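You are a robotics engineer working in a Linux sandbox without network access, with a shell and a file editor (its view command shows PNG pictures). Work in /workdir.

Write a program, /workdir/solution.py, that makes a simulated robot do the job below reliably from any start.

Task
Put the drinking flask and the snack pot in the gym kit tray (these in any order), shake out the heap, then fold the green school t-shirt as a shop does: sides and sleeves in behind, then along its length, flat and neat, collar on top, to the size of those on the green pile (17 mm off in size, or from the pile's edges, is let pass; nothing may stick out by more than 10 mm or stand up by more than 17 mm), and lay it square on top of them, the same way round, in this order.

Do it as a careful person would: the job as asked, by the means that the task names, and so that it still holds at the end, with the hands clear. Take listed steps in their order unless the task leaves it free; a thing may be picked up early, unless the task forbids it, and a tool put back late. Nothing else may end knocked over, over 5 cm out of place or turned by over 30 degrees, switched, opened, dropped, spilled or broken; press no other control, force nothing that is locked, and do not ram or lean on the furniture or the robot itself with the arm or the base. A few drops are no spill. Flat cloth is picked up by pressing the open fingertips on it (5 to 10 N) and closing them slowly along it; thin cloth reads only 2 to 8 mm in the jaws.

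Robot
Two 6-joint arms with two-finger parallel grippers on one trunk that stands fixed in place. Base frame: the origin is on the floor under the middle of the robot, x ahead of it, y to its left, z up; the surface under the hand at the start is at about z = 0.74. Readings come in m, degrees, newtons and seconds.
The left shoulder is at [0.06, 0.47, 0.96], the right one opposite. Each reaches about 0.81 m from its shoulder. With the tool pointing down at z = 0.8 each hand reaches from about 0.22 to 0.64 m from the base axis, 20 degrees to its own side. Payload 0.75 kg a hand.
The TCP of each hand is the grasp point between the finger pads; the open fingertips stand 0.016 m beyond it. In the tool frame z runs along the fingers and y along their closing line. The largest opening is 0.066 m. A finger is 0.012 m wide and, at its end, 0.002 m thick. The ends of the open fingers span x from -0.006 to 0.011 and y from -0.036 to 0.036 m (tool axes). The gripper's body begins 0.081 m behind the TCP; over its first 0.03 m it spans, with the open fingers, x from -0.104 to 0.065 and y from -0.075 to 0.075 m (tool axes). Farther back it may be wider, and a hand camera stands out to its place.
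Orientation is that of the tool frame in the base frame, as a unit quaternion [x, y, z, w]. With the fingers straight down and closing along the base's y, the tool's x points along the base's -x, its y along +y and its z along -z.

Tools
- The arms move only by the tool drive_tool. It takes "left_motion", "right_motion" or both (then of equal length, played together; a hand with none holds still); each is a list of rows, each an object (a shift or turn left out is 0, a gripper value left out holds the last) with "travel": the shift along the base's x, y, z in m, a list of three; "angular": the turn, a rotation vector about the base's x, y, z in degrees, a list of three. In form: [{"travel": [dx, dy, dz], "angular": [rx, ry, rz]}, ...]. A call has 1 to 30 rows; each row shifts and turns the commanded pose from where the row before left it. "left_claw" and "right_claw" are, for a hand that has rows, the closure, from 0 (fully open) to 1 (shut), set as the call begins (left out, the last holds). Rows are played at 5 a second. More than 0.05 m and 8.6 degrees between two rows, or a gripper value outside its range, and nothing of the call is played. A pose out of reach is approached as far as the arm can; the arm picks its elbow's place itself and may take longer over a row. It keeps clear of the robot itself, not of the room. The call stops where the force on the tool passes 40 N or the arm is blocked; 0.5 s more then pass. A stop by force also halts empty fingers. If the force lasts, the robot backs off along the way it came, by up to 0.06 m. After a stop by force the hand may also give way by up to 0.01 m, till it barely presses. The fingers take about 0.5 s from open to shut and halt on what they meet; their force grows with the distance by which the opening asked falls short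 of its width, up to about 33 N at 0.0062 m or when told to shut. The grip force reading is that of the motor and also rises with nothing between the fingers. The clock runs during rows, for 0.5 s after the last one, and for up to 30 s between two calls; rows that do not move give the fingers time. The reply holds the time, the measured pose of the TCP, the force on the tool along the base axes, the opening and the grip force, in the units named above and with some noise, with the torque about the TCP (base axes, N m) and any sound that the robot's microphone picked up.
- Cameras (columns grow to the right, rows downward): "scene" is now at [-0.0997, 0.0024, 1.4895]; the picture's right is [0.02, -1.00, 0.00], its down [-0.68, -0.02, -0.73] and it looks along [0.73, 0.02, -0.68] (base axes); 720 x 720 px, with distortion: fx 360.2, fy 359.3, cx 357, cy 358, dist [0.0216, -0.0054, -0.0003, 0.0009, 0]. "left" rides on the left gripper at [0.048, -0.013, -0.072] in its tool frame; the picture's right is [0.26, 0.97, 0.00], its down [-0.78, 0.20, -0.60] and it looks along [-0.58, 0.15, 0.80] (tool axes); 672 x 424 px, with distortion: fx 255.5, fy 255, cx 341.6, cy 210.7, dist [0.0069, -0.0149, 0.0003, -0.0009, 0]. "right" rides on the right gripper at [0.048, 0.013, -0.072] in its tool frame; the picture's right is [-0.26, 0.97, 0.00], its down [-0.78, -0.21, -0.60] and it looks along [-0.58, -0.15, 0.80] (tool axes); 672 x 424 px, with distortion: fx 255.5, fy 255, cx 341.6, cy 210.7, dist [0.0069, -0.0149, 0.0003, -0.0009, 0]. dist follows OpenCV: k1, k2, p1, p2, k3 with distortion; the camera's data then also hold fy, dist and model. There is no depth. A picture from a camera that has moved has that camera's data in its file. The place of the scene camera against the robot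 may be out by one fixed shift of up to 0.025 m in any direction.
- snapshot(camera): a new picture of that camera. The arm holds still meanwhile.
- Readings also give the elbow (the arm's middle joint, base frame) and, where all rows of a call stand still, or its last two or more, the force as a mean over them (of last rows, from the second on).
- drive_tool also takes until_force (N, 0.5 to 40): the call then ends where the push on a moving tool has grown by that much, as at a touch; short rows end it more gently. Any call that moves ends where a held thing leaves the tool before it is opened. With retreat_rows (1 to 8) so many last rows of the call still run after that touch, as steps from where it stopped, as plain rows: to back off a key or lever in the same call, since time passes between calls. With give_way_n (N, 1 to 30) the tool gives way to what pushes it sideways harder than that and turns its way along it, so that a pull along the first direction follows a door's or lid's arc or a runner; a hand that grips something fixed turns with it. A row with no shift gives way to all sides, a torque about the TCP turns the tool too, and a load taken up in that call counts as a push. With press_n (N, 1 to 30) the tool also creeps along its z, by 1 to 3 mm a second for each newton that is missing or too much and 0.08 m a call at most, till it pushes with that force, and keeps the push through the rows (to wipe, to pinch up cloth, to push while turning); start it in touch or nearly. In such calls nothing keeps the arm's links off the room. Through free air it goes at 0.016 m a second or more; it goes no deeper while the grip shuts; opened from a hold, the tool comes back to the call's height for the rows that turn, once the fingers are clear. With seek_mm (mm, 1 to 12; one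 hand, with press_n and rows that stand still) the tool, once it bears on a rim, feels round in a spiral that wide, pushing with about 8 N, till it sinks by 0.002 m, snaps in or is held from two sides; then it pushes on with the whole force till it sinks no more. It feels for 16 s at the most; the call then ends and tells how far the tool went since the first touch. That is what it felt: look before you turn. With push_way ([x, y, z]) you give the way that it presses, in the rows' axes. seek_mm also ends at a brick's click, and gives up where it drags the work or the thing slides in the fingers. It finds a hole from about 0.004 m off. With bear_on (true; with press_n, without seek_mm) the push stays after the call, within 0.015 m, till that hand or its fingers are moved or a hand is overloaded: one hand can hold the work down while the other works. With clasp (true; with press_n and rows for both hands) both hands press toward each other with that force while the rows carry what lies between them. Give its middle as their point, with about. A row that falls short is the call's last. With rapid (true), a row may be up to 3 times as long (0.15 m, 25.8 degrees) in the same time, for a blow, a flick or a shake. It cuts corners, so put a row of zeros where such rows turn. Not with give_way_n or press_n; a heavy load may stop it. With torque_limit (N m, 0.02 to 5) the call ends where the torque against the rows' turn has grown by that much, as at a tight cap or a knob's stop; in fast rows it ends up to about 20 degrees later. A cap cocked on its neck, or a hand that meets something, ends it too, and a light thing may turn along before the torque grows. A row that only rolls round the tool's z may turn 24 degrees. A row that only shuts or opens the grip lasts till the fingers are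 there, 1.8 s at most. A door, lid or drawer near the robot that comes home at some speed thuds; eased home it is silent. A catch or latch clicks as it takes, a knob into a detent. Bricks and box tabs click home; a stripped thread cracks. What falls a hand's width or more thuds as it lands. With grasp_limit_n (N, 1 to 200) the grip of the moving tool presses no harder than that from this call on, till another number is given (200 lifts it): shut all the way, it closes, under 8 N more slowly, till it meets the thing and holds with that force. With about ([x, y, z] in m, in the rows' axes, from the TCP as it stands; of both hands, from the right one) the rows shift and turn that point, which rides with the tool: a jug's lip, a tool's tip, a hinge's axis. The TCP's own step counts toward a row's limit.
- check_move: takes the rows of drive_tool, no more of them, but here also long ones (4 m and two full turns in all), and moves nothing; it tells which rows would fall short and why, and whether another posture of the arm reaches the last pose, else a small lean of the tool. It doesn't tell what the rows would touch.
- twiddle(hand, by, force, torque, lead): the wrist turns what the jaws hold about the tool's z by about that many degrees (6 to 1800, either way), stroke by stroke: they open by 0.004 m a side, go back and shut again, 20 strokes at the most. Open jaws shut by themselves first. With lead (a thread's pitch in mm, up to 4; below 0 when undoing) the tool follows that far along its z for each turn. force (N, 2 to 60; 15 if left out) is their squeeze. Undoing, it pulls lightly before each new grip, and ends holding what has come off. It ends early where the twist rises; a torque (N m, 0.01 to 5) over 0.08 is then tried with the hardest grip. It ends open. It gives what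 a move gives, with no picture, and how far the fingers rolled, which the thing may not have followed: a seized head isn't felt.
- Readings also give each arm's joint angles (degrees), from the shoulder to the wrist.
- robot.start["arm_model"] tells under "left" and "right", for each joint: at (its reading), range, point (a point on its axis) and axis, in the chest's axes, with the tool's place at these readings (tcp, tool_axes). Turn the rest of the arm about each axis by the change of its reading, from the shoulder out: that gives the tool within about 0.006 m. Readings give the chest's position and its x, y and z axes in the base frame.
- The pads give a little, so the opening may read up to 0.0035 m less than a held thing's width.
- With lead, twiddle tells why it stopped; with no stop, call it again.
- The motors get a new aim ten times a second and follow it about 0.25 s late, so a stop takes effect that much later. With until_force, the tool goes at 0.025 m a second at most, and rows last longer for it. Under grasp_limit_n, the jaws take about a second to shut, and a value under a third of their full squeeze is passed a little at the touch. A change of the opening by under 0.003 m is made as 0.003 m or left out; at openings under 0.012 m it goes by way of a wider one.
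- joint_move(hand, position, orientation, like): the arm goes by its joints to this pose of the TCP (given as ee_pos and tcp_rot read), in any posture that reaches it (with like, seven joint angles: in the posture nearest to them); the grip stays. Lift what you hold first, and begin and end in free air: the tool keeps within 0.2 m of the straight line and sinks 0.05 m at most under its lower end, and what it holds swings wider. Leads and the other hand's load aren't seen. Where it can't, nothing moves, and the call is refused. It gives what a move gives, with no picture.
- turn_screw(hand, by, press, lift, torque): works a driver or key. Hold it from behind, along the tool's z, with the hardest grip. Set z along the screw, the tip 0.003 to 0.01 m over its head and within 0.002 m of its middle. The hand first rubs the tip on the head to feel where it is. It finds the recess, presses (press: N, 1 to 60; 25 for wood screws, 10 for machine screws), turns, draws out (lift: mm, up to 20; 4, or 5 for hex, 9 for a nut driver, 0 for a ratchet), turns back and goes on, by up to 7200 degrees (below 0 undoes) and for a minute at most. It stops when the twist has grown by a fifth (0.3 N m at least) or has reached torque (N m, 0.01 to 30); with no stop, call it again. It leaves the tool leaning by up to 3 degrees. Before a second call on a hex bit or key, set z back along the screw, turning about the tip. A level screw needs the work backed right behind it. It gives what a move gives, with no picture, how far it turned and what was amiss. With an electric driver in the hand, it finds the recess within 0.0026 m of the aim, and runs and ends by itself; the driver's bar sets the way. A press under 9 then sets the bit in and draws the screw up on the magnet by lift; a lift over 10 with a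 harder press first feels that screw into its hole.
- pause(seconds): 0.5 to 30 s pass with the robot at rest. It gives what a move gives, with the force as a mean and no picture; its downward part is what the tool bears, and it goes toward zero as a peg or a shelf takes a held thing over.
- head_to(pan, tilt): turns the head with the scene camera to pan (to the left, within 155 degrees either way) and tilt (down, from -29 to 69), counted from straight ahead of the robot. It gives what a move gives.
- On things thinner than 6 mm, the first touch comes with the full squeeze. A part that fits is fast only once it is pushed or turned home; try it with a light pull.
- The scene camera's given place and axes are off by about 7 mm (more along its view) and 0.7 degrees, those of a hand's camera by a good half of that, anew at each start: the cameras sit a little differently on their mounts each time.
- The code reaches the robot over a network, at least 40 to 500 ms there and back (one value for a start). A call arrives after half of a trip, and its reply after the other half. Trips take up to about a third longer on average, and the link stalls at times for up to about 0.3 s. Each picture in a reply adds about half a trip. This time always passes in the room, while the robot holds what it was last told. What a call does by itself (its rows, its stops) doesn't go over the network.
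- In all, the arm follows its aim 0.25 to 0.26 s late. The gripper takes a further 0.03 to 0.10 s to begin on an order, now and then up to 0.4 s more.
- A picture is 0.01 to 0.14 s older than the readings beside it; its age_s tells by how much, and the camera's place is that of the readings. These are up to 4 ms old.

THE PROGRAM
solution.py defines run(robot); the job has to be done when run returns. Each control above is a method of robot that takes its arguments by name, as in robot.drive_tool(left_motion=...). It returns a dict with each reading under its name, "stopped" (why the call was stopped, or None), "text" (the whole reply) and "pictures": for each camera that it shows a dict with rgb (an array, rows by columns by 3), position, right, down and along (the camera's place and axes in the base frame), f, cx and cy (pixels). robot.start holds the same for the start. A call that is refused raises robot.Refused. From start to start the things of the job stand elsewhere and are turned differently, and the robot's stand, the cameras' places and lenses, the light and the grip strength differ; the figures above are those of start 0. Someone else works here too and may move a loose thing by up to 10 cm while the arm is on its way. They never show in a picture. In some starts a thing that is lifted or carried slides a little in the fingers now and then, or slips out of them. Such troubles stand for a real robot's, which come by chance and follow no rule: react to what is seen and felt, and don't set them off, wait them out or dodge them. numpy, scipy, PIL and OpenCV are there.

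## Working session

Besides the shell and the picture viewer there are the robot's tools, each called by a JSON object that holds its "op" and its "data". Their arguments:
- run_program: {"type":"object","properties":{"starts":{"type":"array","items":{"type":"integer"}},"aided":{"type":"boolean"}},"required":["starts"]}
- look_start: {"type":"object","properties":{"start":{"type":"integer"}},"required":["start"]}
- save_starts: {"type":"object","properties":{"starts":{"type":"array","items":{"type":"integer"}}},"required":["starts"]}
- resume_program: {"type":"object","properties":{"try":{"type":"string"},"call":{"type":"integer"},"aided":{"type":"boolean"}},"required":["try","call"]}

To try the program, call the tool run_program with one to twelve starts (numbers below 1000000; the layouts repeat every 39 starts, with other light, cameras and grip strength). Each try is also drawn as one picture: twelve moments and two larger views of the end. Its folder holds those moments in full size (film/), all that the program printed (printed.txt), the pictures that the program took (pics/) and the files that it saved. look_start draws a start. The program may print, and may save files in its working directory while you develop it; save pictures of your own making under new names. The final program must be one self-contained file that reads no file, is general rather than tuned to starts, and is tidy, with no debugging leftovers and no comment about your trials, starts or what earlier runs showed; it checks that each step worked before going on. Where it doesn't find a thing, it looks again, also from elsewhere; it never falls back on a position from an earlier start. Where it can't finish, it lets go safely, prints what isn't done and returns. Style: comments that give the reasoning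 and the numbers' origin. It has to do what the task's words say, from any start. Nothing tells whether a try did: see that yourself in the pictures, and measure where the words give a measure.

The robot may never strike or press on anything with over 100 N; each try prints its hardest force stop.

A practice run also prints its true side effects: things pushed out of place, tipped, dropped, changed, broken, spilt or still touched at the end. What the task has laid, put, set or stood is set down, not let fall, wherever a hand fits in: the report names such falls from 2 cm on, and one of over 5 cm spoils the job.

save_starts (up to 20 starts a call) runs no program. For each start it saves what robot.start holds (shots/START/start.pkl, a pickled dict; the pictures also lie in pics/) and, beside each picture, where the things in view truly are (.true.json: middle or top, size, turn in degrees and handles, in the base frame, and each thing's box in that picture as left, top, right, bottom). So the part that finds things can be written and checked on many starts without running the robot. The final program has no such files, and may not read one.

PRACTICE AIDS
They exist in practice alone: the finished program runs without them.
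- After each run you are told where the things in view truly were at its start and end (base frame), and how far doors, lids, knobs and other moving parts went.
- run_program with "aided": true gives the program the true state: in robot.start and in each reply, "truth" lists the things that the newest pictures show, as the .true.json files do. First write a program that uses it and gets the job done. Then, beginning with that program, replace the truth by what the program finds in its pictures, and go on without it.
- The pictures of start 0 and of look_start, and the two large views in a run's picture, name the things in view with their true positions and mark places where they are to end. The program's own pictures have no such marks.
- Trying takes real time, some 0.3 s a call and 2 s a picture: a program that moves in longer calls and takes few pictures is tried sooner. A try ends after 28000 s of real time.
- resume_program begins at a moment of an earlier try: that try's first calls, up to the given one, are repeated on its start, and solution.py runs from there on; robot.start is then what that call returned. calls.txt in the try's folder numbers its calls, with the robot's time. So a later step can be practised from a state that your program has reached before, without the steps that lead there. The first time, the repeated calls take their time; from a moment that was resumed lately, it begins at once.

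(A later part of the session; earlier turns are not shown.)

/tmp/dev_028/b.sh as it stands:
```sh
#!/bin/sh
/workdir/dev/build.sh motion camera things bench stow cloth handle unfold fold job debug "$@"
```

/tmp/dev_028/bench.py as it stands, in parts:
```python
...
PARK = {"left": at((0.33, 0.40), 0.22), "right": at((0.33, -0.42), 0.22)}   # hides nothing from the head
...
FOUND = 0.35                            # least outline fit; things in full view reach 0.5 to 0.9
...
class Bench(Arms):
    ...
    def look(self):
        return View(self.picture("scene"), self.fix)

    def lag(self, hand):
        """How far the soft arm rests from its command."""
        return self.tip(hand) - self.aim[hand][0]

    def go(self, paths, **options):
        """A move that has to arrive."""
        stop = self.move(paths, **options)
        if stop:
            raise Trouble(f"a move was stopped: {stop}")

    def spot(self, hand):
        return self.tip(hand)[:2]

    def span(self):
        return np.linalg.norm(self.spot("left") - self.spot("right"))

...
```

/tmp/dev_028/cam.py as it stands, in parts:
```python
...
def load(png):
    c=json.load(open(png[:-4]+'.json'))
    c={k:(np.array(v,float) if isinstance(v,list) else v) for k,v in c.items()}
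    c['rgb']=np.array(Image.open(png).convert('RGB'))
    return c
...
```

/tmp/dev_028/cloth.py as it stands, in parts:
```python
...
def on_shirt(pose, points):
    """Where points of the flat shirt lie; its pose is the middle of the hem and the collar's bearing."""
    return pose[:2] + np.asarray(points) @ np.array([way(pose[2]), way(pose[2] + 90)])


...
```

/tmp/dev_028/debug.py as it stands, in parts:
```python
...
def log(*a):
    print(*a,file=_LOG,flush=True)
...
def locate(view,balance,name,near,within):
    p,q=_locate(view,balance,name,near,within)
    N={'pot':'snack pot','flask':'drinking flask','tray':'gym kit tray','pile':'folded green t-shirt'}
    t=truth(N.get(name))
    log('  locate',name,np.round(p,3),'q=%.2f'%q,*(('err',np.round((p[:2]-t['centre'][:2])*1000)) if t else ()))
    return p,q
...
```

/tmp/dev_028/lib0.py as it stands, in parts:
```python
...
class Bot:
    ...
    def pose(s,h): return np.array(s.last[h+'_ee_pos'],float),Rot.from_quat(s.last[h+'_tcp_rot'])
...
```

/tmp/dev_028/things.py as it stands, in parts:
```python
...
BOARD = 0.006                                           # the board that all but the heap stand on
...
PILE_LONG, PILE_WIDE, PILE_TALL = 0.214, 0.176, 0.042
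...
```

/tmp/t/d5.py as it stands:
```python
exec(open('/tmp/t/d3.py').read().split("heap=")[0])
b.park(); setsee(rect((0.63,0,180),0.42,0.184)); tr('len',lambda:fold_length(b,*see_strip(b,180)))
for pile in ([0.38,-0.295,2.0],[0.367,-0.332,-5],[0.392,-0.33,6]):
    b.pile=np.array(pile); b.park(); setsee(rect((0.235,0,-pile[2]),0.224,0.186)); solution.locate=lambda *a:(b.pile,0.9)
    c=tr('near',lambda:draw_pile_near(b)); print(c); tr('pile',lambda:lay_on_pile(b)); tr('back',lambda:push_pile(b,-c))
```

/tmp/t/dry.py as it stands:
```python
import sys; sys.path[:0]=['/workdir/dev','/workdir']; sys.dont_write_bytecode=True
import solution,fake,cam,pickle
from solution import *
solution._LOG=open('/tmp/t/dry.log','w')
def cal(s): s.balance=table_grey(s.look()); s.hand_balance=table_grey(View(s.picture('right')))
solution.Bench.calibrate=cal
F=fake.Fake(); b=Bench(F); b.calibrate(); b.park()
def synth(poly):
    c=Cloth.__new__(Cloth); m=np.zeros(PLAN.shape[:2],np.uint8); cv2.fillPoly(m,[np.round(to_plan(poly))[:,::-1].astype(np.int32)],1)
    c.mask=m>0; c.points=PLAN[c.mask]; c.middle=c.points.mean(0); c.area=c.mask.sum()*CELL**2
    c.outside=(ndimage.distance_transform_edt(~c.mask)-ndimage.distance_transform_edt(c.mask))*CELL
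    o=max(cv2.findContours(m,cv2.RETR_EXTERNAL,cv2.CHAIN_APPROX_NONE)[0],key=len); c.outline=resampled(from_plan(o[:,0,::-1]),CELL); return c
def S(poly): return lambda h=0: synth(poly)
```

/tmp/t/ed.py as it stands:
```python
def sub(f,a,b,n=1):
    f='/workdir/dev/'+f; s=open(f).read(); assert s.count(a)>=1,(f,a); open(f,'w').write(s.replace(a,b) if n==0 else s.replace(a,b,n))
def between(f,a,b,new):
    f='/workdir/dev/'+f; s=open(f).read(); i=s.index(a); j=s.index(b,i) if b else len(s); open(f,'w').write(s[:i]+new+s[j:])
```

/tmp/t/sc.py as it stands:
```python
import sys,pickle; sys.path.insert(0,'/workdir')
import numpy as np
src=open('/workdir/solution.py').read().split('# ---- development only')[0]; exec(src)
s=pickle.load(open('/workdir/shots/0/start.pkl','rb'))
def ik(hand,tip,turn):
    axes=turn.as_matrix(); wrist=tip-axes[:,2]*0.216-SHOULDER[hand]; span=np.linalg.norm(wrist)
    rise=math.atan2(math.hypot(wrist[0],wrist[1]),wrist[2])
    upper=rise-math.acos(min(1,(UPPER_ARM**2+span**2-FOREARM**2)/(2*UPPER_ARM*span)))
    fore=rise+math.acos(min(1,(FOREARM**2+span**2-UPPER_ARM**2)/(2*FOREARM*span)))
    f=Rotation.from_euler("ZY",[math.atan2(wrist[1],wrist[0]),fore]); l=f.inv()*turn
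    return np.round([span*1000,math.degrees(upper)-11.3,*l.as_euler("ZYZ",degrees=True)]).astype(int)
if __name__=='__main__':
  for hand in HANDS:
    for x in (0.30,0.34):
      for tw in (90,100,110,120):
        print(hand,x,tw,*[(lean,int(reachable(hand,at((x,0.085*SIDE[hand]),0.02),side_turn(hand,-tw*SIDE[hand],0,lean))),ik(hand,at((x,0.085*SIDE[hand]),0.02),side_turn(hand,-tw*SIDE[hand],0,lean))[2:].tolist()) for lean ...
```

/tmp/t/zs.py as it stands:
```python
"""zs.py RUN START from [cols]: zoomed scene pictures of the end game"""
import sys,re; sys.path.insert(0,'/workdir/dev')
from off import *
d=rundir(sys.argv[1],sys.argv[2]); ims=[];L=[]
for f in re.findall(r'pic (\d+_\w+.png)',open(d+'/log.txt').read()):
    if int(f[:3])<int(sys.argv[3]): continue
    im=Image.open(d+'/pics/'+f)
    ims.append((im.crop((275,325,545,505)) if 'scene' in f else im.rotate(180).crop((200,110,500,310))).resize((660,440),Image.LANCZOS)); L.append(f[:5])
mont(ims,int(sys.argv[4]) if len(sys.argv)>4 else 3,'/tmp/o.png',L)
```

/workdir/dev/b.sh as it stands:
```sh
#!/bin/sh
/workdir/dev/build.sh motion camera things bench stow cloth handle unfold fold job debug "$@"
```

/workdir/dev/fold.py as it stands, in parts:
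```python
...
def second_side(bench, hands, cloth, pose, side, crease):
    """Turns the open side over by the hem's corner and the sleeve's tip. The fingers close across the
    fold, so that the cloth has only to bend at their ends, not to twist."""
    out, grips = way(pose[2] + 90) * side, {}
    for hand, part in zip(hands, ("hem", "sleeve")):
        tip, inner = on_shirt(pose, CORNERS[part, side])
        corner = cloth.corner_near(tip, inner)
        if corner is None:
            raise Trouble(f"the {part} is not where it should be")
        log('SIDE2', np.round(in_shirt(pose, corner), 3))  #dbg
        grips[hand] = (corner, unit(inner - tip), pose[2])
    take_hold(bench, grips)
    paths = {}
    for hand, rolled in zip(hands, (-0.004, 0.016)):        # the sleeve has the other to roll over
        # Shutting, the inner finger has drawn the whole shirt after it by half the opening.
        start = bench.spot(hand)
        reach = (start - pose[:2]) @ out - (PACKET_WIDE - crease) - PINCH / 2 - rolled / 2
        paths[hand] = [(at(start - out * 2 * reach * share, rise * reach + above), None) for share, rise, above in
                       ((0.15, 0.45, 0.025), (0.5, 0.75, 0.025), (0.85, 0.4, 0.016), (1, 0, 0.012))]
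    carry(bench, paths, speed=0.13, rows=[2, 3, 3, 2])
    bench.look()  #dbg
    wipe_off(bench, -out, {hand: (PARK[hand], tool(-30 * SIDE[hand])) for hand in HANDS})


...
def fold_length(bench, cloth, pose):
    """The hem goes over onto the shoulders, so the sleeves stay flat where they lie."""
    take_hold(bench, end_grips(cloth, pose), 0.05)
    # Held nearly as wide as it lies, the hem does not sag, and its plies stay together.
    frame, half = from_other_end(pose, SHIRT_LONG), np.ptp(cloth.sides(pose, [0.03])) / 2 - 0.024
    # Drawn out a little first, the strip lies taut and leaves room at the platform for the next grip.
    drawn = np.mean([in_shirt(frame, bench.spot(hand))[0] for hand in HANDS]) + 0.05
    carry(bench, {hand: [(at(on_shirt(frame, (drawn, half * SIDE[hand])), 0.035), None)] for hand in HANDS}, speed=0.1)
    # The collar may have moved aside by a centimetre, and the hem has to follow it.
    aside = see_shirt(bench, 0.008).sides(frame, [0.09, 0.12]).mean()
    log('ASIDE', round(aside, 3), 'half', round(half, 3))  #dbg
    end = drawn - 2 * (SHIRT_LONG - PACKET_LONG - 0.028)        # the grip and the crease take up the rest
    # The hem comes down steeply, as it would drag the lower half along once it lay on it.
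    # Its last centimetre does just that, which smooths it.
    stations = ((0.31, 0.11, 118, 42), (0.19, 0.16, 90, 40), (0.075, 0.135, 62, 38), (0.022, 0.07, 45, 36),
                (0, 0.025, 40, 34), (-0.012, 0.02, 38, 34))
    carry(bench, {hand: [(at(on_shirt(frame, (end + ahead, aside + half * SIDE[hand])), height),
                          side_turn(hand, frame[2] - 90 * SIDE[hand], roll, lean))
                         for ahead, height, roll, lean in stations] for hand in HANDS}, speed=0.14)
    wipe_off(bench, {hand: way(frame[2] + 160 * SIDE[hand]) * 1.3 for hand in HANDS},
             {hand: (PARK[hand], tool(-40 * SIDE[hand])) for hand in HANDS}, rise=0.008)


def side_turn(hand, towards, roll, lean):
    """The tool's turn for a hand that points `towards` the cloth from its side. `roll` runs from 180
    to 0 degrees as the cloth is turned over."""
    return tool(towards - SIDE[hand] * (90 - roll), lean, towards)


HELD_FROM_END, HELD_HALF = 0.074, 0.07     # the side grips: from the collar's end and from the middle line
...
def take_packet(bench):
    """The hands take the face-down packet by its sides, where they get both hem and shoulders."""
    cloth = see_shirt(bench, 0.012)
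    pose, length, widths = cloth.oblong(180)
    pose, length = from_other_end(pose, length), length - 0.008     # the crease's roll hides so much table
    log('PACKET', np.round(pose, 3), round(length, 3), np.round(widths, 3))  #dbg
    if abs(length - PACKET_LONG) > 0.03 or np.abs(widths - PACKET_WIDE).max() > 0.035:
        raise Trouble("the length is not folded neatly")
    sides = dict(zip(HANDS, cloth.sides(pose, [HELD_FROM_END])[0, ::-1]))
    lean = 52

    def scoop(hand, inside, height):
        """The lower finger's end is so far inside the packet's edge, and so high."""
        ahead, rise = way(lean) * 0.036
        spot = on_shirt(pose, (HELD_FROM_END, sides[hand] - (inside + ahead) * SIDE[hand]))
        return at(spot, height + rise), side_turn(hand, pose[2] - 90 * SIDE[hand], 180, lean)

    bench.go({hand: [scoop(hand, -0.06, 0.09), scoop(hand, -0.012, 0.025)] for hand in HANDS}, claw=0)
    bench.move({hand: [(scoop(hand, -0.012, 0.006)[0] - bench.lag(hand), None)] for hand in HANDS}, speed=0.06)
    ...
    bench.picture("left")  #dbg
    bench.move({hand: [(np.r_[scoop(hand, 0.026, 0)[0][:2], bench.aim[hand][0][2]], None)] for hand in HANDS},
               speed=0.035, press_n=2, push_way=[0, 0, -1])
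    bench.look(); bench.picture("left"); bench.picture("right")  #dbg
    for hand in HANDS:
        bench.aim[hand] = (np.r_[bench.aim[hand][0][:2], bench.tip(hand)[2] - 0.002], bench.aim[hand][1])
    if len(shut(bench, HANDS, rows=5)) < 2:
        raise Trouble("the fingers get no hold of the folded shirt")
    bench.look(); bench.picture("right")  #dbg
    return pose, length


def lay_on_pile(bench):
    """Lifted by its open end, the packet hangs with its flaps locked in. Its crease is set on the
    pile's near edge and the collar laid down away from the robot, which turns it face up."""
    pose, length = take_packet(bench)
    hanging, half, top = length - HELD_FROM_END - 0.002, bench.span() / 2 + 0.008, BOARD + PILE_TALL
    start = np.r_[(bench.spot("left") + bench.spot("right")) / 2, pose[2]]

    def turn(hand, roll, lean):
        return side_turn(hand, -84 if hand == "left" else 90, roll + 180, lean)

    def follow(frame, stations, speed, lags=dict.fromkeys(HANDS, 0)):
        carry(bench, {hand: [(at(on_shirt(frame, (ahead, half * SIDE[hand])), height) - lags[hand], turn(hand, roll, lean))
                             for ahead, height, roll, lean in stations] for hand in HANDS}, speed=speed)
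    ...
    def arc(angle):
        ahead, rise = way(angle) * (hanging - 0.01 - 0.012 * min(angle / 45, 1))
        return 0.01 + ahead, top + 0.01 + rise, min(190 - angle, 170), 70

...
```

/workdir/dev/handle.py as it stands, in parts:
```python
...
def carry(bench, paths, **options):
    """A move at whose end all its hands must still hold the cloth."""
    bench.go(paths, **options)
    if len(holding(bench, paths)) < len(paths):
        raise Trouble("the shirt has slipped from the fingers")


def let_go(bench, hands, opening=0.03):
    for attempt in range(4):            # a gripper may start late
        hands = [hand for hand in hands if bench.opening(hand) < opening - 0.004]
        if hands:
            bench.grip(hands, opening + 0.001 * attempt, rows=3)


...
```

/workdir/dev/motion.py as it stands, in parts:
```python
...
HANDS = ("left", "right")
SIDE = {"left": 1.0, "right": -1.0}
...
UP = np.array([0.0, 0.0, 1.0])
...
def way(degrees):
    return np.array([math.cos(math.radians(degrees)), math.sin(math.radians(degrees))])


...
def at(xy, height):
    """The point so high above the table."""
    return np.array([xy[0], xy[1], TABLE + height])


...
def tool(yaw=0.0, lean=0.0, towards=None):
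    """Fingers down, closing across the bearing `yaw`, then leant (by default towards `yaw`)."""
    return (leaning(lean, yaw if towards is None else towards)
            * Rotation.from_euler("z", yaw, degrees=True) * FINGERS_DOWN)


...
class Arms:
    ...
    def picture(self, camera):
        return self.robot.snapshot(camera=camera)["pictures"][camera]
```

```bash
cd /workdir; python3 /tmp/t/d5.py 2>&1 | grep -E "Trouble:"; cat > /tmp/t/sc2.py <<'E'
exec(open('/tmp/t/sc.py').read().split("if __name__")[0])
hand='left';S=1
for tip in ([0.422,-0.195,0.81],[0.422,-0.18,0.81]):
 for lean in (66,70,74,78):
      print(tip,lean,[(tw,ik(hand,np.array(tip),side_turn(hand,-tw*S,350,lean)).tolist()) for tw in (74,78,82,86)])
E
python3 /tmp/t/sc2.py; sed -n 1,40p /tmp/t/d3.py
```

```text
solution.Trouble: the left hand cannot reach [ 0.417 -0.199  0.819]
solution.Trouble: the left hand cannot reach [ 0.42  -0.2    0.819]
solution.Trouble: the left hand cannot reach [ 0.422 -0.195  0.81 ]
[0.422, -0.195, 0.81] 66 [(74, [570, 65, -95, 15, -157]), (78, [574, 66, -88, 20, -162]), (82, [580, 68, -83, 25, -166]), (86, [587, 70, -78, 30, -170])]
[0.422, -0.195, 0.81] 70 [(74, [566, 66, -116, 18, -137]), (78, [571, 67, -105, 22, -146]), (82, [577, 69, -97, 26, -152]), (86, [584, 71, -90, 31, -158])]
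[0.422, -0.195, 0.81] 74 [(74, [564, 67, -130, 22, -123]), (78, [569, 68, -118, 25, -133]), (82, [575, 69, -109, 28, -141]), (86, [582, 72, -100, 32, -148])]
[0.422, -0.195, 0.81] 78 [(74, [563, 68, -139, 26, -115]), (78, [568, 69, -128, 29, -124]), (82, [574, 71, -118, 31, -132]), (86, [581, 73, -109, 35, -140])]
[0.422, -0.18, 0.81] 66 [(74, [557, 62, -106, 17, -146]), (78, [562, 63, -97, 21, -153]), (82, [568, 65, -90, 26, -157]), (86, [575, 67, -84, 30, -161])]
[0.422, -0.18, 0.81] 70 [(74, [554, 63, -123, 20, -129]), (78, [558, 64, -112, 24, -138]), (82, [565, 65, -103, 28, -145]), (86, [572, 67, -96, 32, -150])]
[0.422, -0.18, 0.81] 74 [(74, [551, 64, -134, 24, -118]), (78, [556, 65, -123, 27, -127]), (82, [563, 66, -113, 30, -135]), (86, [570, 68, -105, 34, -141])]
[0.422, -0.18, 0.81] 78 [(74, [550, 65, -141, 29, -111]), (78, [556, 66, -131, 31, -120]), (82, [562, 68, -121, 34, -127]), (86, [570, 70, -113, 37, -134])]
exec(open('/tmp/t/dry.py').read())
import traceback
def tr(name,f):
    try: r=f(); print('ok',name); return r
    except Exception as e: print('FAIL',name); traceback.print_exc()
FULL=np.vstack([HALF,(0.40,0),HALF[::-1]*(1,-1)])
def setsee(*polys):
    L=list(polys)
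    def f(bench,height=0):
        c=synth(L.pop(0) if len(L)>1 else L[0]); c.print=np.zeros((0,2)); return c
    solution.see_shirt=f
def rect(pose,L,W): return on_shirt(np.array(pose,float),[(0,-W/2),(L,-W/2),(L,W/2),(0,W/2)])
b.pile=np.array([0.38,-0.295,2.0])
heap=np.array([0.45,0.14])+np.array([way(a)*(0.1+0.03*(a%90==0)) for a in range(0,360,15)])
strip=np.array([(0.31,0.39),(0.40,0.2),(0.40,-0.05),(0.36,-0.09),(0.30,0.1)])
for pair in ([(0.31,0.24),(0.012,-0.142)],[(0.012,0.142),(0.31,-0.24)],[(0.31,0.24),(0.31,-0.24)]):
    b.park(); setsee(heap,strip); tr('ends',lambda:take_both_ends(b)); tr('lay',lambda:lay_by_ends(b))
    L,R=b.spot('left'),b.spot('right'); pair=np.array(pair); yaw=bearing(L-R)-bearing(pair[0]-pair[1]); pose=np.r_[(L+R)/2-turned(pair.mean(0),yaw),yaw]
    P=on_shirt(pose,resampled(FULL,0.004)); u=unit(L-R); d=beside(P,R,u); n=np.array([u[1],-u[0]])
    P=P+np.outer(-np.abs(d)-d,n); m=np.zeros(PLAN.shape[:2],np.uint8)
    for sel in (d>=0,d<0):
        k=np.flatnonzero(sel&~np.roll(sel,1))[0]; Q=np.roll(P,-k,0)[np.roll(sel,-k)]; cv2.fillPoly(m,[np.round(to_plan(Q))[:,::-1].astype(np.int32)],1)
    o=max(cv2.findContours(m,cv2.RETR_EXTERNAL,cv2.CHAIN_APPROX_NONE)[0],key=len); c=synth(from_plan(o[:,0,::-1]))
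    ch=tr('better',lambda:better_grip(b,c)); print(ch)
    if ch: let_go(b,[ch[0]]); tr('take',lambda:take_hold(b,{ch[0]:ch[2]})); tr('side',lambda:lay_by_side(b,ch[0],False,False)); tr('aside',lambda:lay_aside(b))
for hands in (('right','left'),('left','right')):
  for free in (NEAR,FAR):
    for x0 in (0.30,0.5):
        b.park(); take_hold(b,{'right':(np.array([x0,-0.09]),way(90),90),'left':(np.array([x0,0.31]),way(-90),-90)})
        tr('side',lambda:lay_by_side(b,hands[1],True,free==FAR))
    side=free*SIDE[hands[1]]; hem=b.spot(hands[0]); yaw=bearing(b.spot(hands[1])-hem); pose=np.r_[hem+turned((-0.015,0.1*side),yaw),yaw]
    tr('wipe',lambda:wipe_off(b,np.array([free,0.])))
    Q=FULL.copy(); Q[:,1]=np.maximum(Q[:,1]*side,-0.093)*side; c=synth(on_shirt(pose,Q))
    tr('second %s %s %s'%(hands,free,np.round(pose,3)),lambda:second_side(b,hands,c,pose,side,0.093))
    setsee(rect(pose,0.42,0.186)); tr('turn',lambda:turn_strip(b,hands[1]))
for hands in (('right','left'),('left','right')):
  for pose in ((0.63,0,180),(0.635,0.01,184),(0.62,-0.01,176)):
    b.park(); s=SIDE[hands[1]]; setsee(rect((0.40,0.1-0.2*s,90*s),0.42,0.184),rect(pose,0.42,0.184)); r=tr('turn2',lambda:turn_strip(b,hands[1]))
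    if r: tr('fold_length',lambda:fold_length(b,*r))
    setsee(rect((0.27,0,0),0.224,0.186)); solution.locate=lambda *a:(b.pile,0.9); tr('pile',lambda:lay_on_pile(b))
```

```bash
cd /workdir; cat > /tmp/t/e.py <<'E'
exec(open('/tmp/t/ed.py').read())
sub('fold.py','''side_turn(hand, -84 if hand == "left" else 90, roll + 180, lean)''','''side_turn(hand, np.interp(roll, (0, 100, 170), (-98, -92, -78)) * SIDE[hand], roll + 180, lean)''')
sub('fold.py','side_turn(hand, pose[2] - 90 * SIDE[hand], 180, lean)','side_turn(hand, pose[2] - 98 * SIDE[hand], 180, lean)')
sub('fold.py','min(190 - angle, 170), 70','min(190 - angle, 170), 68')
E
python3 /tmp/t/e.py; dev/b.sh e1; python3 /tmp/t/d5.py 2>&1 | grep -E "Trouble:|^ok|^FAIL"
```

```text
solution.Trouble: the left hand cannot reach [ 0.423 -0.2    0.81 ]
ok len
ok near
ok pile
ok back
ok near
FAIL pile
ok back
ok near
ok pile
ok back
```

{"op": "resume_program", "data": {"try": "028_start46", "call": 101, "aided": true}}

```text
start 46: the program ran to its end; ended at 217 s after 26 calls; force stops 0; side effects: gym pile was pushed out of place; gym pile is still touched; gym tee is still touched; picture: runs/042_start46/film.png
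truly, at the start (base frame, m): drinking flask middle [0.66, -0.222, 0.797], turned -91.0 degrees; gym tray top [0.615, -0.348, 0.75], turned -91.0 degrees; snack pot middle [0.572, -0.22, 0.762], turned -91.0 degrees; green school t-shirt middle [0.46, 0.163, 0.774], its own corners (two of the hem, then the upper outer ends) [[0.467, 0.207, 0.741], [0.487, 0.157, 0.742], [0.469, 0.047, 0.741], [0.402, 0.203, 0.741]], the middle of its top edge [0.459, 0.133, 0.796], 18% lying open; folded green t-shirt middle [0.378, -0.295, 0.777], turned -90.0 degrees; folded green t-shirt middle [0.388, -0.293, 0.756], turned -93.0 degrees; pile board middle [0.478, -0.293, 0.743], turned -91.0 degrees; gym kit tray middle [0.615, -0.348, 0.761], turned -91.0 degrees
truly, at the end (base frame, m): drinking flask middle [0.649, -0.321, 0.801], turned -91.0 degrees; gym tray top [0.614, -0.348, 0.75], turned -91.0 degrees; snack pot middle [0.596, -0.352, 0.766], turned -88.0 degrees; green school t-shirt middle [0.377, 0.008, 0.754], its own corners (two of the hem, then the upper outer ends) [[0.281, 0.045, 0.757], [0.289, -0.034, 0.75], [0.344, 0.05, 0.752], [0.345, -0.038, 0.752]], the middle of its top edge [0.256, 0.008, 0.742], 27% lying open; folded green t-shirt middle [0.37, -0.228, 0.793], turned -90.0 degrees; folded green t-shirt middle [0.384, -0.257, 0.761], turned -91.0 degrees; pile board middle [0.478, -0.293, 0.743], turned -91.0 degrees; gym kit tray middle [0.614, -0.348, 0.761], turned -91.0 degrees
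ERR Trouble('the fingers get no hold of the folded shirt')
```

```bash
cd /workdir; sed -n '/PACKET/,$p' runs/042_start46/log.txt | cut -c1-300; python3 /tmp/t/zs.py 042 46 147 3
```

```text
PACKET [0.24  0.014 0.3  ] 0.235 [0.198 0.196 0.194 0.19  0.188 0.186 0.188]
[ 194|210.8] take_packet  L [0.311 0.103 0.796] e=[-2  6  3] l=53 F=[-4  4  4] w=66.0 R [ 0.311 -0.077  0.794] e=[-3 -8  1] l=52 F=[-6 -5  4] w=66.0
[ 198|211.8] take_packet  L [0.314 0.096 0.776] e=[-1  5  4] l=53 F=[-5  5  4] w=66.0 R [ 0.321 -0.064  0.784] e=[ 4 -3 10] l=53 F=[-6 -7 21] w=66.0
[ 204|213.6] press        L [0.315 0.096 0.772] e=[-1  5  0] l=53 F=[-6  8 12] w=65.3 R [ 0.321 -0.065  0.785] e=[ 4 -4 11] l=52 F=[ 2 -1  7] w=66.0
  pic 151_left.png
[ 217|215.3] take_packet  L [0.315 0.066 0.772] e=[1 7 2] l=53 F=[-6  8  7] w=66.0 R [ 0.316 -0.039  0.784] e=[ 2 -8  1] l=52 F=[-4 -6  5] w=66.0
  pic 153_scene.png [[0.279, 0.054, 0.75], [0.288, -0.028, 0.75], [0.346, 0.055, 0.751], [0.345, -0.035, 0.752]] [0.257, 0.013, 0.742] open 0.28 top 0.784
  pic 154_left.png
  pic 155_right.png
[ 244|217.2] grip         L [0.314 0.063 0.771] e=[0 4 1] l=53 F=[-3  3  2] w=6.1 R [ 0.316 -0.037  0.782] e=[ 2 -6  1] l=52 F=[-6 -6  6] w=0.0
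Traceback (most recent call last):
  File "solution.py", line 1397, in run
    try: f(robot)
         ~^^^^^^^
  File "solution.py", line 1431, in run
    lay_on_pile(b); pile_truth('LAID')
    ~~~~~~~~~~~^^^
  File "solution.py", line 1288, in lay_on_pile
    pose, length = take_packet(bench)
                   ~~~~~~~~~~~^^^^^^^
  File "solution.py", line 1280, in take_packet
    raise Trouble("the fingers get no hold of the folded shirt")
<run_path>.Trouble: the fingers get no hold of the folded shirt
```

View /tmp/o.png

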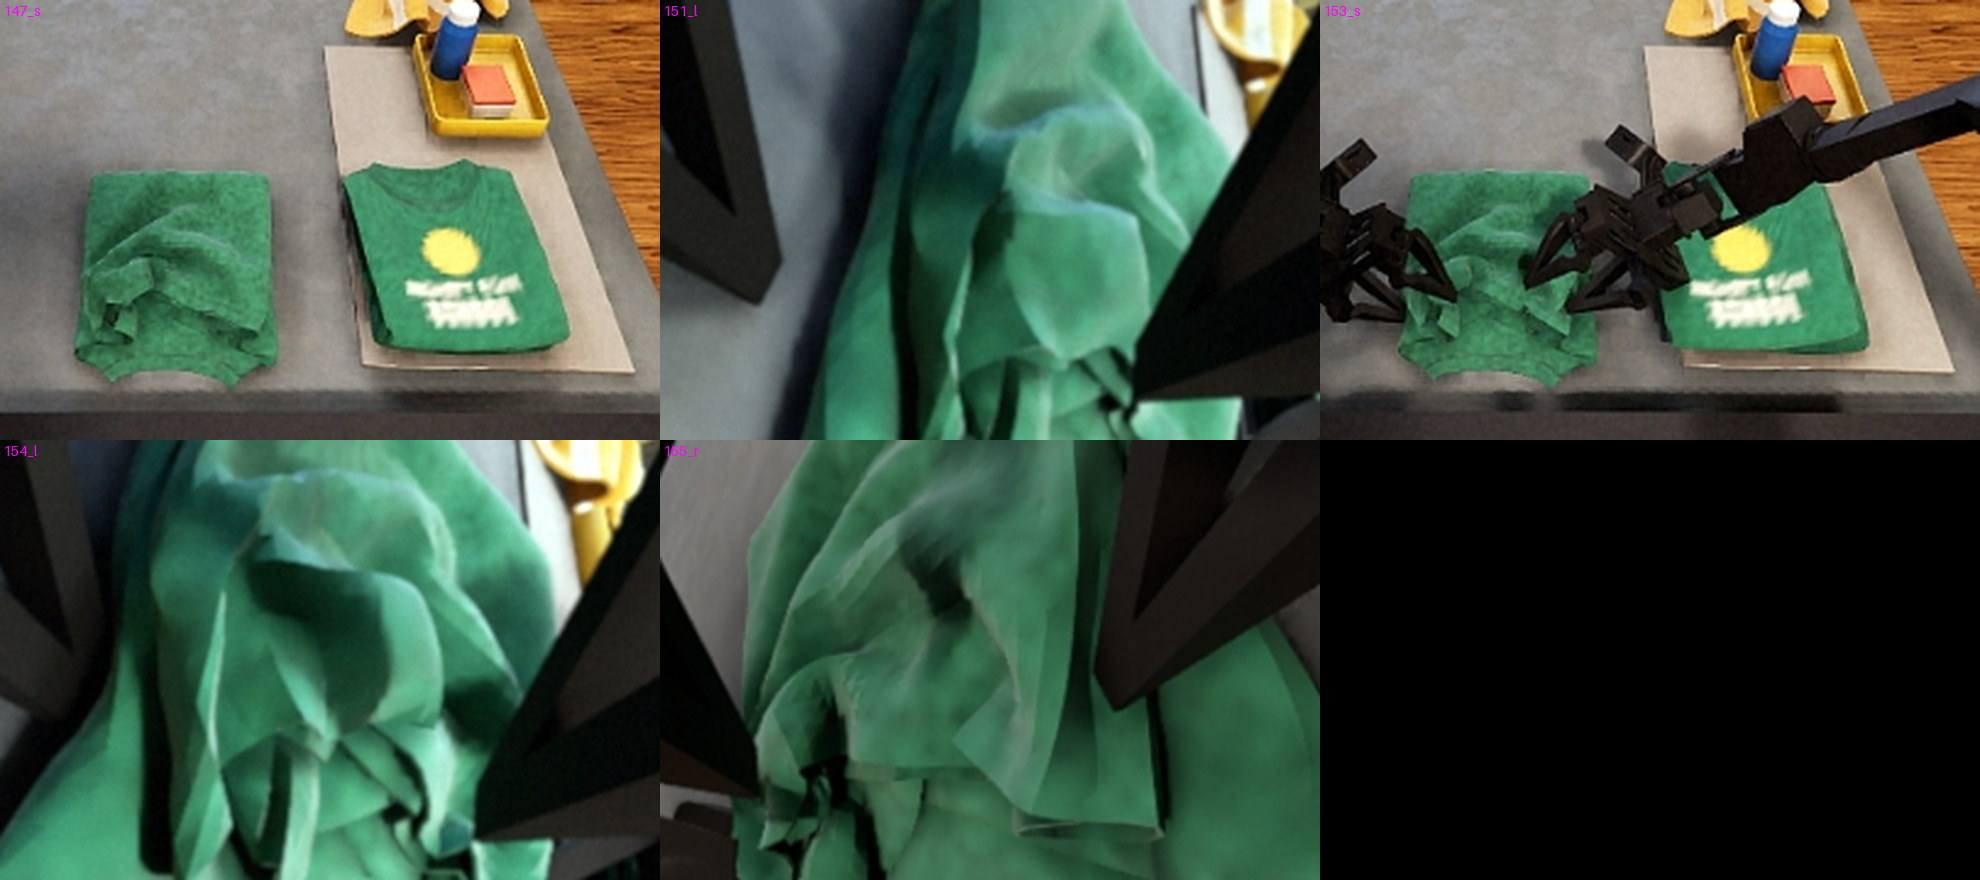

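```bash
cd /workdir; cp dev/fold.py /tmp/fold_042.py; cat > /tmp/t/e.py <<'E'
exec(open('/tmp/t/ed.py').read())
old=open('/tmp/fold_041.py').read()
i=old.index('    opening, deep, drawn = 0.048'); j=old.index('def lay_on_pile')
between('fold.py','    lean = 52\n','def lay_on_pile',old[i:j].replace('0.048, 0.045, 0.0','0.048, 0.044, 0.006').replace('(1, 0.72, 0.45, 0.15, 0)','(1, 0.68, 0.38, 0.1)').replace('bench.look(); bench.picture("right")  #dbg','bench.look()  #dbg'))
between('fold.py','    hanging, half, top = length',None,'''    hanging, half, top = length - HELD_FROM_END - 0.002, bench.span() / 2, BOARD + PILE_TALL
    start = np.r_[(bench.spot("left") + bench.spot("right")) / 2, pose[2]]

    def turn(hand, roll, lean):
        return side_turn(hand, np.interp(roll, (100, 175), (-90, -78)) * SIDE[hand], roll, lean)

    def follow(frame, stations, speed, lags=dict.fromkeys(HANDS, 0)):
        carry(bench, {hand: [(at(on_shirt(frame, (ahead, (half + 0.021 * min(roll / 120, 1)) * SIDE[hand])), height) - lags[hand],
                              turn(hand, roll, lean)) for ahead, height, roll, lean in stations] for hand in HANDS}, speed=speed)

    over = top + hanging + 0.045
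    follow(start, [(0, 0.025, 5, 22), (0.015, 0.07, 35, 34), (0.07, 0.14, 70, 45), (0.07, over, 95, 55)], 0.13)
    seen, fit = locate(bench.look(), bench.balance, "pile", bench.pile, 0.13)
    if fit > FOUND and np.linalg.norm(seen[:2] - bench.pile[:2]) > 0.012:
        bench.pile = seen
    crease = np.r_[on_shirt(bench.pile, (0.008 - length / 2, 0)) + (0.005, -0.004), bench.pile[2]]

    def arc(angle):
        ahead, rise = way(angle) * (hanging - 0.01 - 0.012 * min(angle / 45, 1))
        return 0.01 + ahead, top + 0.01 + rise, min(195 - angle, 180), 68

    log('END', 'pile', np.round(bench.pile, 3), 'half', round(half, 3))  #dbg
    follow(crease, [(0.01, over, 100, 66)] + [arc(angle) for angle in (90, 65, 42, 22)], 0.12)
    follow(crease, [arc(5)], 0.06, {hand: bench.lag(hand) for hand in HANDS})
    bench.look()  #dbg
    let_go(bench, HANDS, 0.03)
    bench.look()  #dbg
    outs = {hand: bench.aim[hand][0] - bench.aim[hand][1].apply(UP) * 0.05 for hand in HANDS}
    bench.go({hand: [(out, None), (out + (0, 0.03 * SIDE[hand], 0.07), None)] for hand, out in outs.items()}, speed=0.1)
    bench.go({"left": [(at((0.38, 0.06), 0.13), tool(-90, 35))], "right": [(PARK["right"] + (0, -0.1, 0), tool(0))]}, claw=0)
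    bench.look(); bench.picture("left")  #dbg
''')
sub('fold.py','/ 2 - 0.024','/ 2 - 0.022')
E
python3 /tmp/t/e.py; dev/b.sh e1; python3 /tmp/t/d5.py 2>&1 | grep -E "Trouble:|^ok|^FAIL"
```

```text
ok len
ok near
ok pile
ok back
ok near
ok pile
ok back
ok near
ok pile
ok back
```

{"op": "resume_program", "data": {"try": "028_start46", "call": 101, "aided": true}}

```text
start 46: the program ran to its end; ended at 239 s after 37 calls; force stops 0; side effects: none; picture: runs/043_start46/film.png
truly, at the start (base frame, m): drinking flask middle [0.66, -0.222, 0.797], turned -91.0 degrees; gym tray top [0.615, -0.348, 0.75], turned -91.0 degrees; snack pot middle [0.572, -0.22, 0.762], turned -91.0 degrees; green school t-shirt middle [0.46, 0.163, 0.774], its own corners (two of the hem, then the upper outer ends) [[0.467, 0.207, 0.741], [0.487, 0.157, 0.742], [0.469, 0.047, 0.741], [0.402, 0.203, 0.741]], the middle of its top edge [0.459, 0.133, 0.796], 18% lying open; folded green t-shirt middle [0.378, -0.295, 0.777], turned -90.0 degrees; folded green t-shirt middle [0.388, -0.293, 0.756], turned -93.0 degrees; pile board middle [0.478, -0.293, 0.743], turned -91.0 degrees; gym kit tray middle [0.615, -0.348, 0.761], turned -91.0 degrees
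truly, at the end (base frame, m): drinking flask middle [0.649, -0.321, 0.801], turned -91.0 degrees; gym tray top [0.614, -0.348, 0.75], turned -91.0 degrees; snack pot middle [0.596, -0.353, 0.766], turned -88.0 degrees; green school t-shirt middle [0.356, -0.251, 0.801], its own corners (two of the hem, then the upper outer ends) [[0.439, -0.197, 0.789], [0.452, -0.312, 0.791], [0.373, -0.216, 0.802], [0.365, -0.291, 0.793]], the middle of its top edge [0.465, -0.242, 0.789], 29% lying open; folded green t-shirt middle [0.374, -0.258, 0.777], turned -87.0 degrees; folded green t-shirt middle [0.385, -0.259, 0.756], turned -91.0 degrees; pile board middle [0.478, -0.293, 0.743], turned -91.0 degrees; gym kit tray middle [0.614, -0.348, 0.761], turned -91.0 degrees
```

```bash
cd /workdir; sed -n '/PACKET/,$p' runs/043_start46/log.txt | cut -c1-300; python3 /tmp/t/zs.py 043 46 147 3
```

```text
PACKET [ 0.226  0.019 -5.047] 0.233 [0.199 0.201 0.2   0.197 0.197 0.188 0.191]
[ 242|210.2] take_packet  L [0.317 0.207 0.891] e=[-3  7  1] l=11 F=[-6  6  1] w=15.6 R [ 0.317 -0.207  0.89 ] e=[-3 -7  0] l=12 F=[-5 -5  1] w=66.0
[ 249|213.2] press_on     L [0.308 0.09  0.784] e=[1 3 6] l=12 F=[ 2 -1  4] w=47.6 R [ 0.293 -0.066  0.782] e=[ 0 -5  4] l=12 F=[1 1 4] w=47.9
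[ 271|214.3] press_on     L [0.304 0.089 0.754] e=[-1  4  4] l=12 F=[-1  3  4] w=47.6 R [ 0.292 -0.066  0.751] e=[-2 -9 -2] l=12 F=[-3 -7  5] w=47.9
[ 305|215.9] press        L [0.304 0.088 0.745] e=[-1  4 -5] l=12 F=[-5  6  9] w=47.9 R [ 0.292 -0.065  0.745] e=[-1 -8 -7] l=12 F=[-5 -9 16] w=49.0
[ 344|217.2] take_packet  L [0.304 0.079 0.745] e=[-1  0  4] l=18 F=[ 1 -1 13] w=33.0 R [ 0.295 -0.06   0.746] e=[ 2 -9  4] l=18 F=[-3 -9 22] w=32.3
[ 383|218.6] take_packet  L [0.305 0.073 0.746] e=[0 0 0] l=22 F=[ 1 -1  0] w=18.7 R [ 0.297 -0.048  0.746] e=[0 0 0] l=24 F=[0 1 1] w=19.4 stopped in row 1 (right hand): the held thing left the tool; the commanded pose is now the measured one
[ 405|219.4] take_packet  L [0.306 0.068 0.747] e=[2 0 1] l=24 F=[ 5 -5  1] w=8.5 R [ 0.296 -0.042  0.748] e=[ 1 -2  2] l=24 F=[-2 -4  4] w=10.2
[ 430|220.6] grip         L [0.307 0.068 0.747] e=[ 3 -1  2] l=24 F=[ 5 -5  2] w=8.2 R [ 0.296 -0.041  0.749] e=[1 0 4] l=24 F=[-2 -3  4] w=8.5
  pic 157_scene.png [[0.278, 0.046, 0.747], [0.263, -0.037, 0.754], [0.339, 0.041, 0.747], [0.325, -0.032, 0.752]] [0.246, 0.02, 0.742] open 0.25 top 0.789
[ 533|224.5] lay_on_pile  L [0.371 0.071 0.978] e=[ -6  -7 -12] l=53 F=[ 1 -4 -4] w=7.8 R [ 0.36  -0.06   0.979] e=[ -5   4 -11] l=53 F=[ 2  5 -6] w=7.8
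  pic 159_scene.png [[0.375, 0.039, 0.993], [0.365, -0.044, 1.003], [0.367, 0.04, 0.937], [0.375, -0.03, 0.921]] [0.342, -0.001, 1.004] open 0.09 top 1.029
  locate pile [ 0.368 -0.252  1.668] q=0.65 err [-6.  8.]
END pile [ 0.368 -0.252  1.17 ] half 0.055
[ 660|230.3] lay_on_pile  L [ 0.397 -0.184  0.849] e=[-8 -4 -2] l=66 F=[-7  9  6] w=7.5 R [ 0.402 -0.326  0.855] e=[-5  6  4] l=67 F=[-7  2  4] w=7.5
[ 708|231.9] lay_on_pile  L [ 0.418 -0.179  0.809] e=[-8 -4 -4] l=66 F=[-7  7  6] w=7.5 R [ 0.423 -0.328  0.811] e=[-3  9  4] l=67 F=[-6  3  4] w=7.5
  pic 162_scene.png [[0.443, -0.192, 0.801], [0.448, -0.325, 0.804], [0.374, -0.217, 0.8], [0.365, -0.292, 0.792]] [0.465, -0.245, 0.792] open 0.29 top 0.834
[ 737|233.2] grip         L [ 0.425 -0.176  0.806] e=[-2  0 -5] l=66 F=[-6 10  5] w=29.6 R [ 0.425 -0.331  0.811] e=[-1  6  5] l=67 F=[-2  1  3] w=30.6
  pic 164_scene.png [[0.44, -0.2, 0.789], [0.451, -0.316, 0.791], [0.373, -0.218, 0.802], [0.364, -0.293, 0.793]] [0.463, -0.247, 0.789] open 0.29 top 0.827
[ 768|235.3] lay_on_pile  L [ 0.416 -0.102  0.881] e=[  0  -2 -19] l=65 F=[  7 -11  -6] w=29.6 R [ 0.415 -0.404  0.89 ] e=[-2  8 -4] l=67 F=[ 1  1 -7] w=30.6
[ 772|238.5] lay_on_pile  L [0.379 0.057 0.86 ] e=[ -1  -3 -10] l=33 F=[ 9 -8 -4] w=65.6 R [ 0.332 -0.515  0.962] e=[2 5 2] l=1 F=[ 7 -2 -1] w=65.6
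  pic 167_scene.png [[0.439, -0.197, 0.789], [0.452, -0.312, 0.791], [0.373, -0.216, 0.802], [0.365, -0.291, 0.793]] [0.465, -0.242, 0.789] open 0.29 top 0.825
  pic 168_left.png
LAID shirt [0.356, -0.251, 0.801] [[0.252, -0.165, 0.793], [0.274, -0.353, 0.8], [0.475, -0.321, 0.804], [0.455, -0.155, 0.798]] 0.825
LAID pile [([0.374, -0.258, 0.777], -87.0), ([0.385, -0.259, 0.756], -91.0)]
```

View /tmp/o.png

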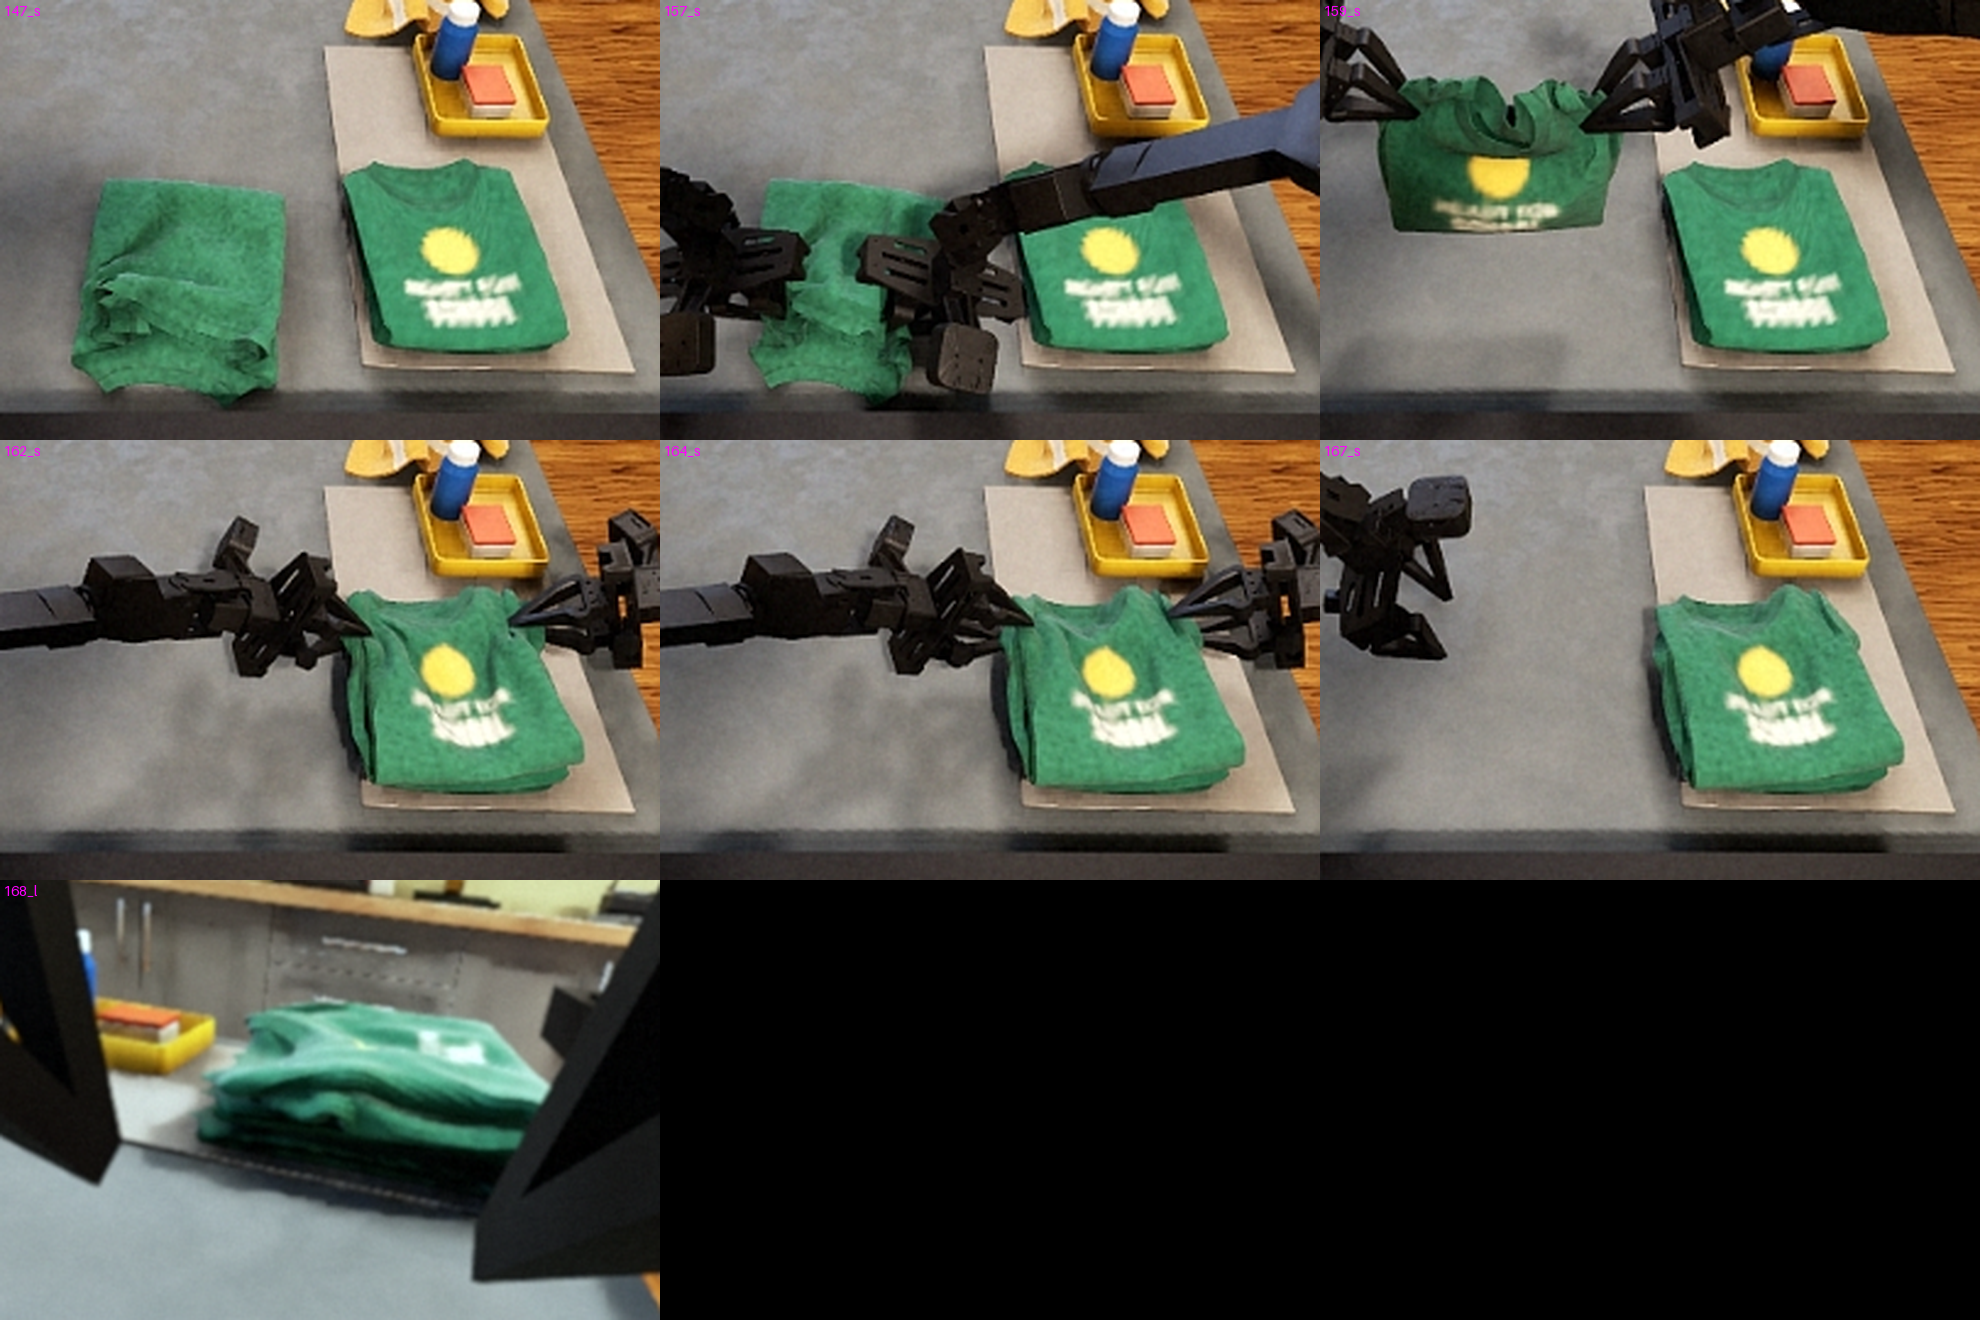

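```bash
cd /workdir; cat /tmp/t/tv.py; python3 /tmp/t/tv.py 043 46 147,167 2 0.2 0.54 -0.42 -0.08 0.0005 0.066; ls runs/043_start46/film; python3 - <<'E'
import pickle
P=pickle.load(open('/workdir/runs/043_start46/pics.pkl','rb'))
for t in P[-2]['truth']:
    if 'shirt' in t['name']: print(t)
E
```

```text
"""tv.py RUN START n1,n2,.. [cols] [x0 x1 y0 y1 px h] : top views with truth marks"""
import sys; sys.path.insert(0,'/workdir/dev')
from off import *
ns=load('motion','camera')
d=rundir(sys.argv[1],sys.argv[2]); fix=cal(d)[0]; P=pickle.load(open(d+'/pics.pkl','rb'))
S=[p for p in P if 'scene' in p['file']]
a=[float(x) for x in sys.argv[5:]] or [.19,.72,-.3,.34,.0012,.005]
ims=[];L=[]
for n in sys.argv[3].split(','):
    p=S[int(n)] if n[0]=='-' else [p for p in S if int(p['file'][:3])==int(n)][0]
    v=ns['View'](picture(f"{d}/pics/{p['file']}"),fix)
    im,dr,to=plan(ns,v,x=a[:2],y=a[2:4],px=a[4],h=a[5])
    for t in p['truth'] or []:
        if t['name']=='green school t-shirt':
            for k,c in enumerate(t['own_corners']+[t['neck']]):
                u,w=to(c); dr.ellipse((u-2,w-2,u+2,w+2),outline=(255,255,255)); dr.text((u+4,w),'HHSSN'[k]+'%d'%round((c[2]-.74)*1000),fill=(255,255,255))
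            L.append('%s top %.3f open %.2f'%(p['file'][:3],t['top_z'],t['lies_open'])); break
    else: L.append(p['file'][:3])
    ims.append(im)
mont(ims,int(sys.argv[4]) if len(sys.argv)>4 else 2,'/tmp/p.png',L)
00_174s.png
01_177s.png
02_195s.png
03_195s.png
04_207s.png
05_207s.png
06_219s.png
07_221s.png
08_225s.png
09_232s.png
10_239s.png
11_239s.png
{'name': 'green school t-shirt', 'centre': [0.356, -0.251, 0.801], 'corners': [[0.252, -0.165, 0.793], [0.274, -0.353, 0.8], [0.475, -0.321, 0.804], [0.455, -0.155, 0.798]], 'top_z': 0.825, 'own_corners': [[0.439, -0.197, 0.789], [0.452, -0.312, 0.791], [0.373, -0.216, 0.802], [0.365, -0.291, 0.793]], 'lies_open': 0.29, 'neck': [0.465, -0.242, 0.789]}
{'name': 'folded green t-shirt', 'centre': [0.374, -0.258, 0.777], 'size': [0.189, 0.229, 0.021], 'yaw': -87.0, 'tilt': 0, 'foot_top_z': [0.767, 0.788]}
{'name': 'folded green t-shirt', 'centre': [0.385, -0.259, 0.756], 'size': [0.189, 0.229, 0.021], 'yaw': -91.0, 'tilt': 0, 'foot_top_z': [0.744, 0.768]}
```

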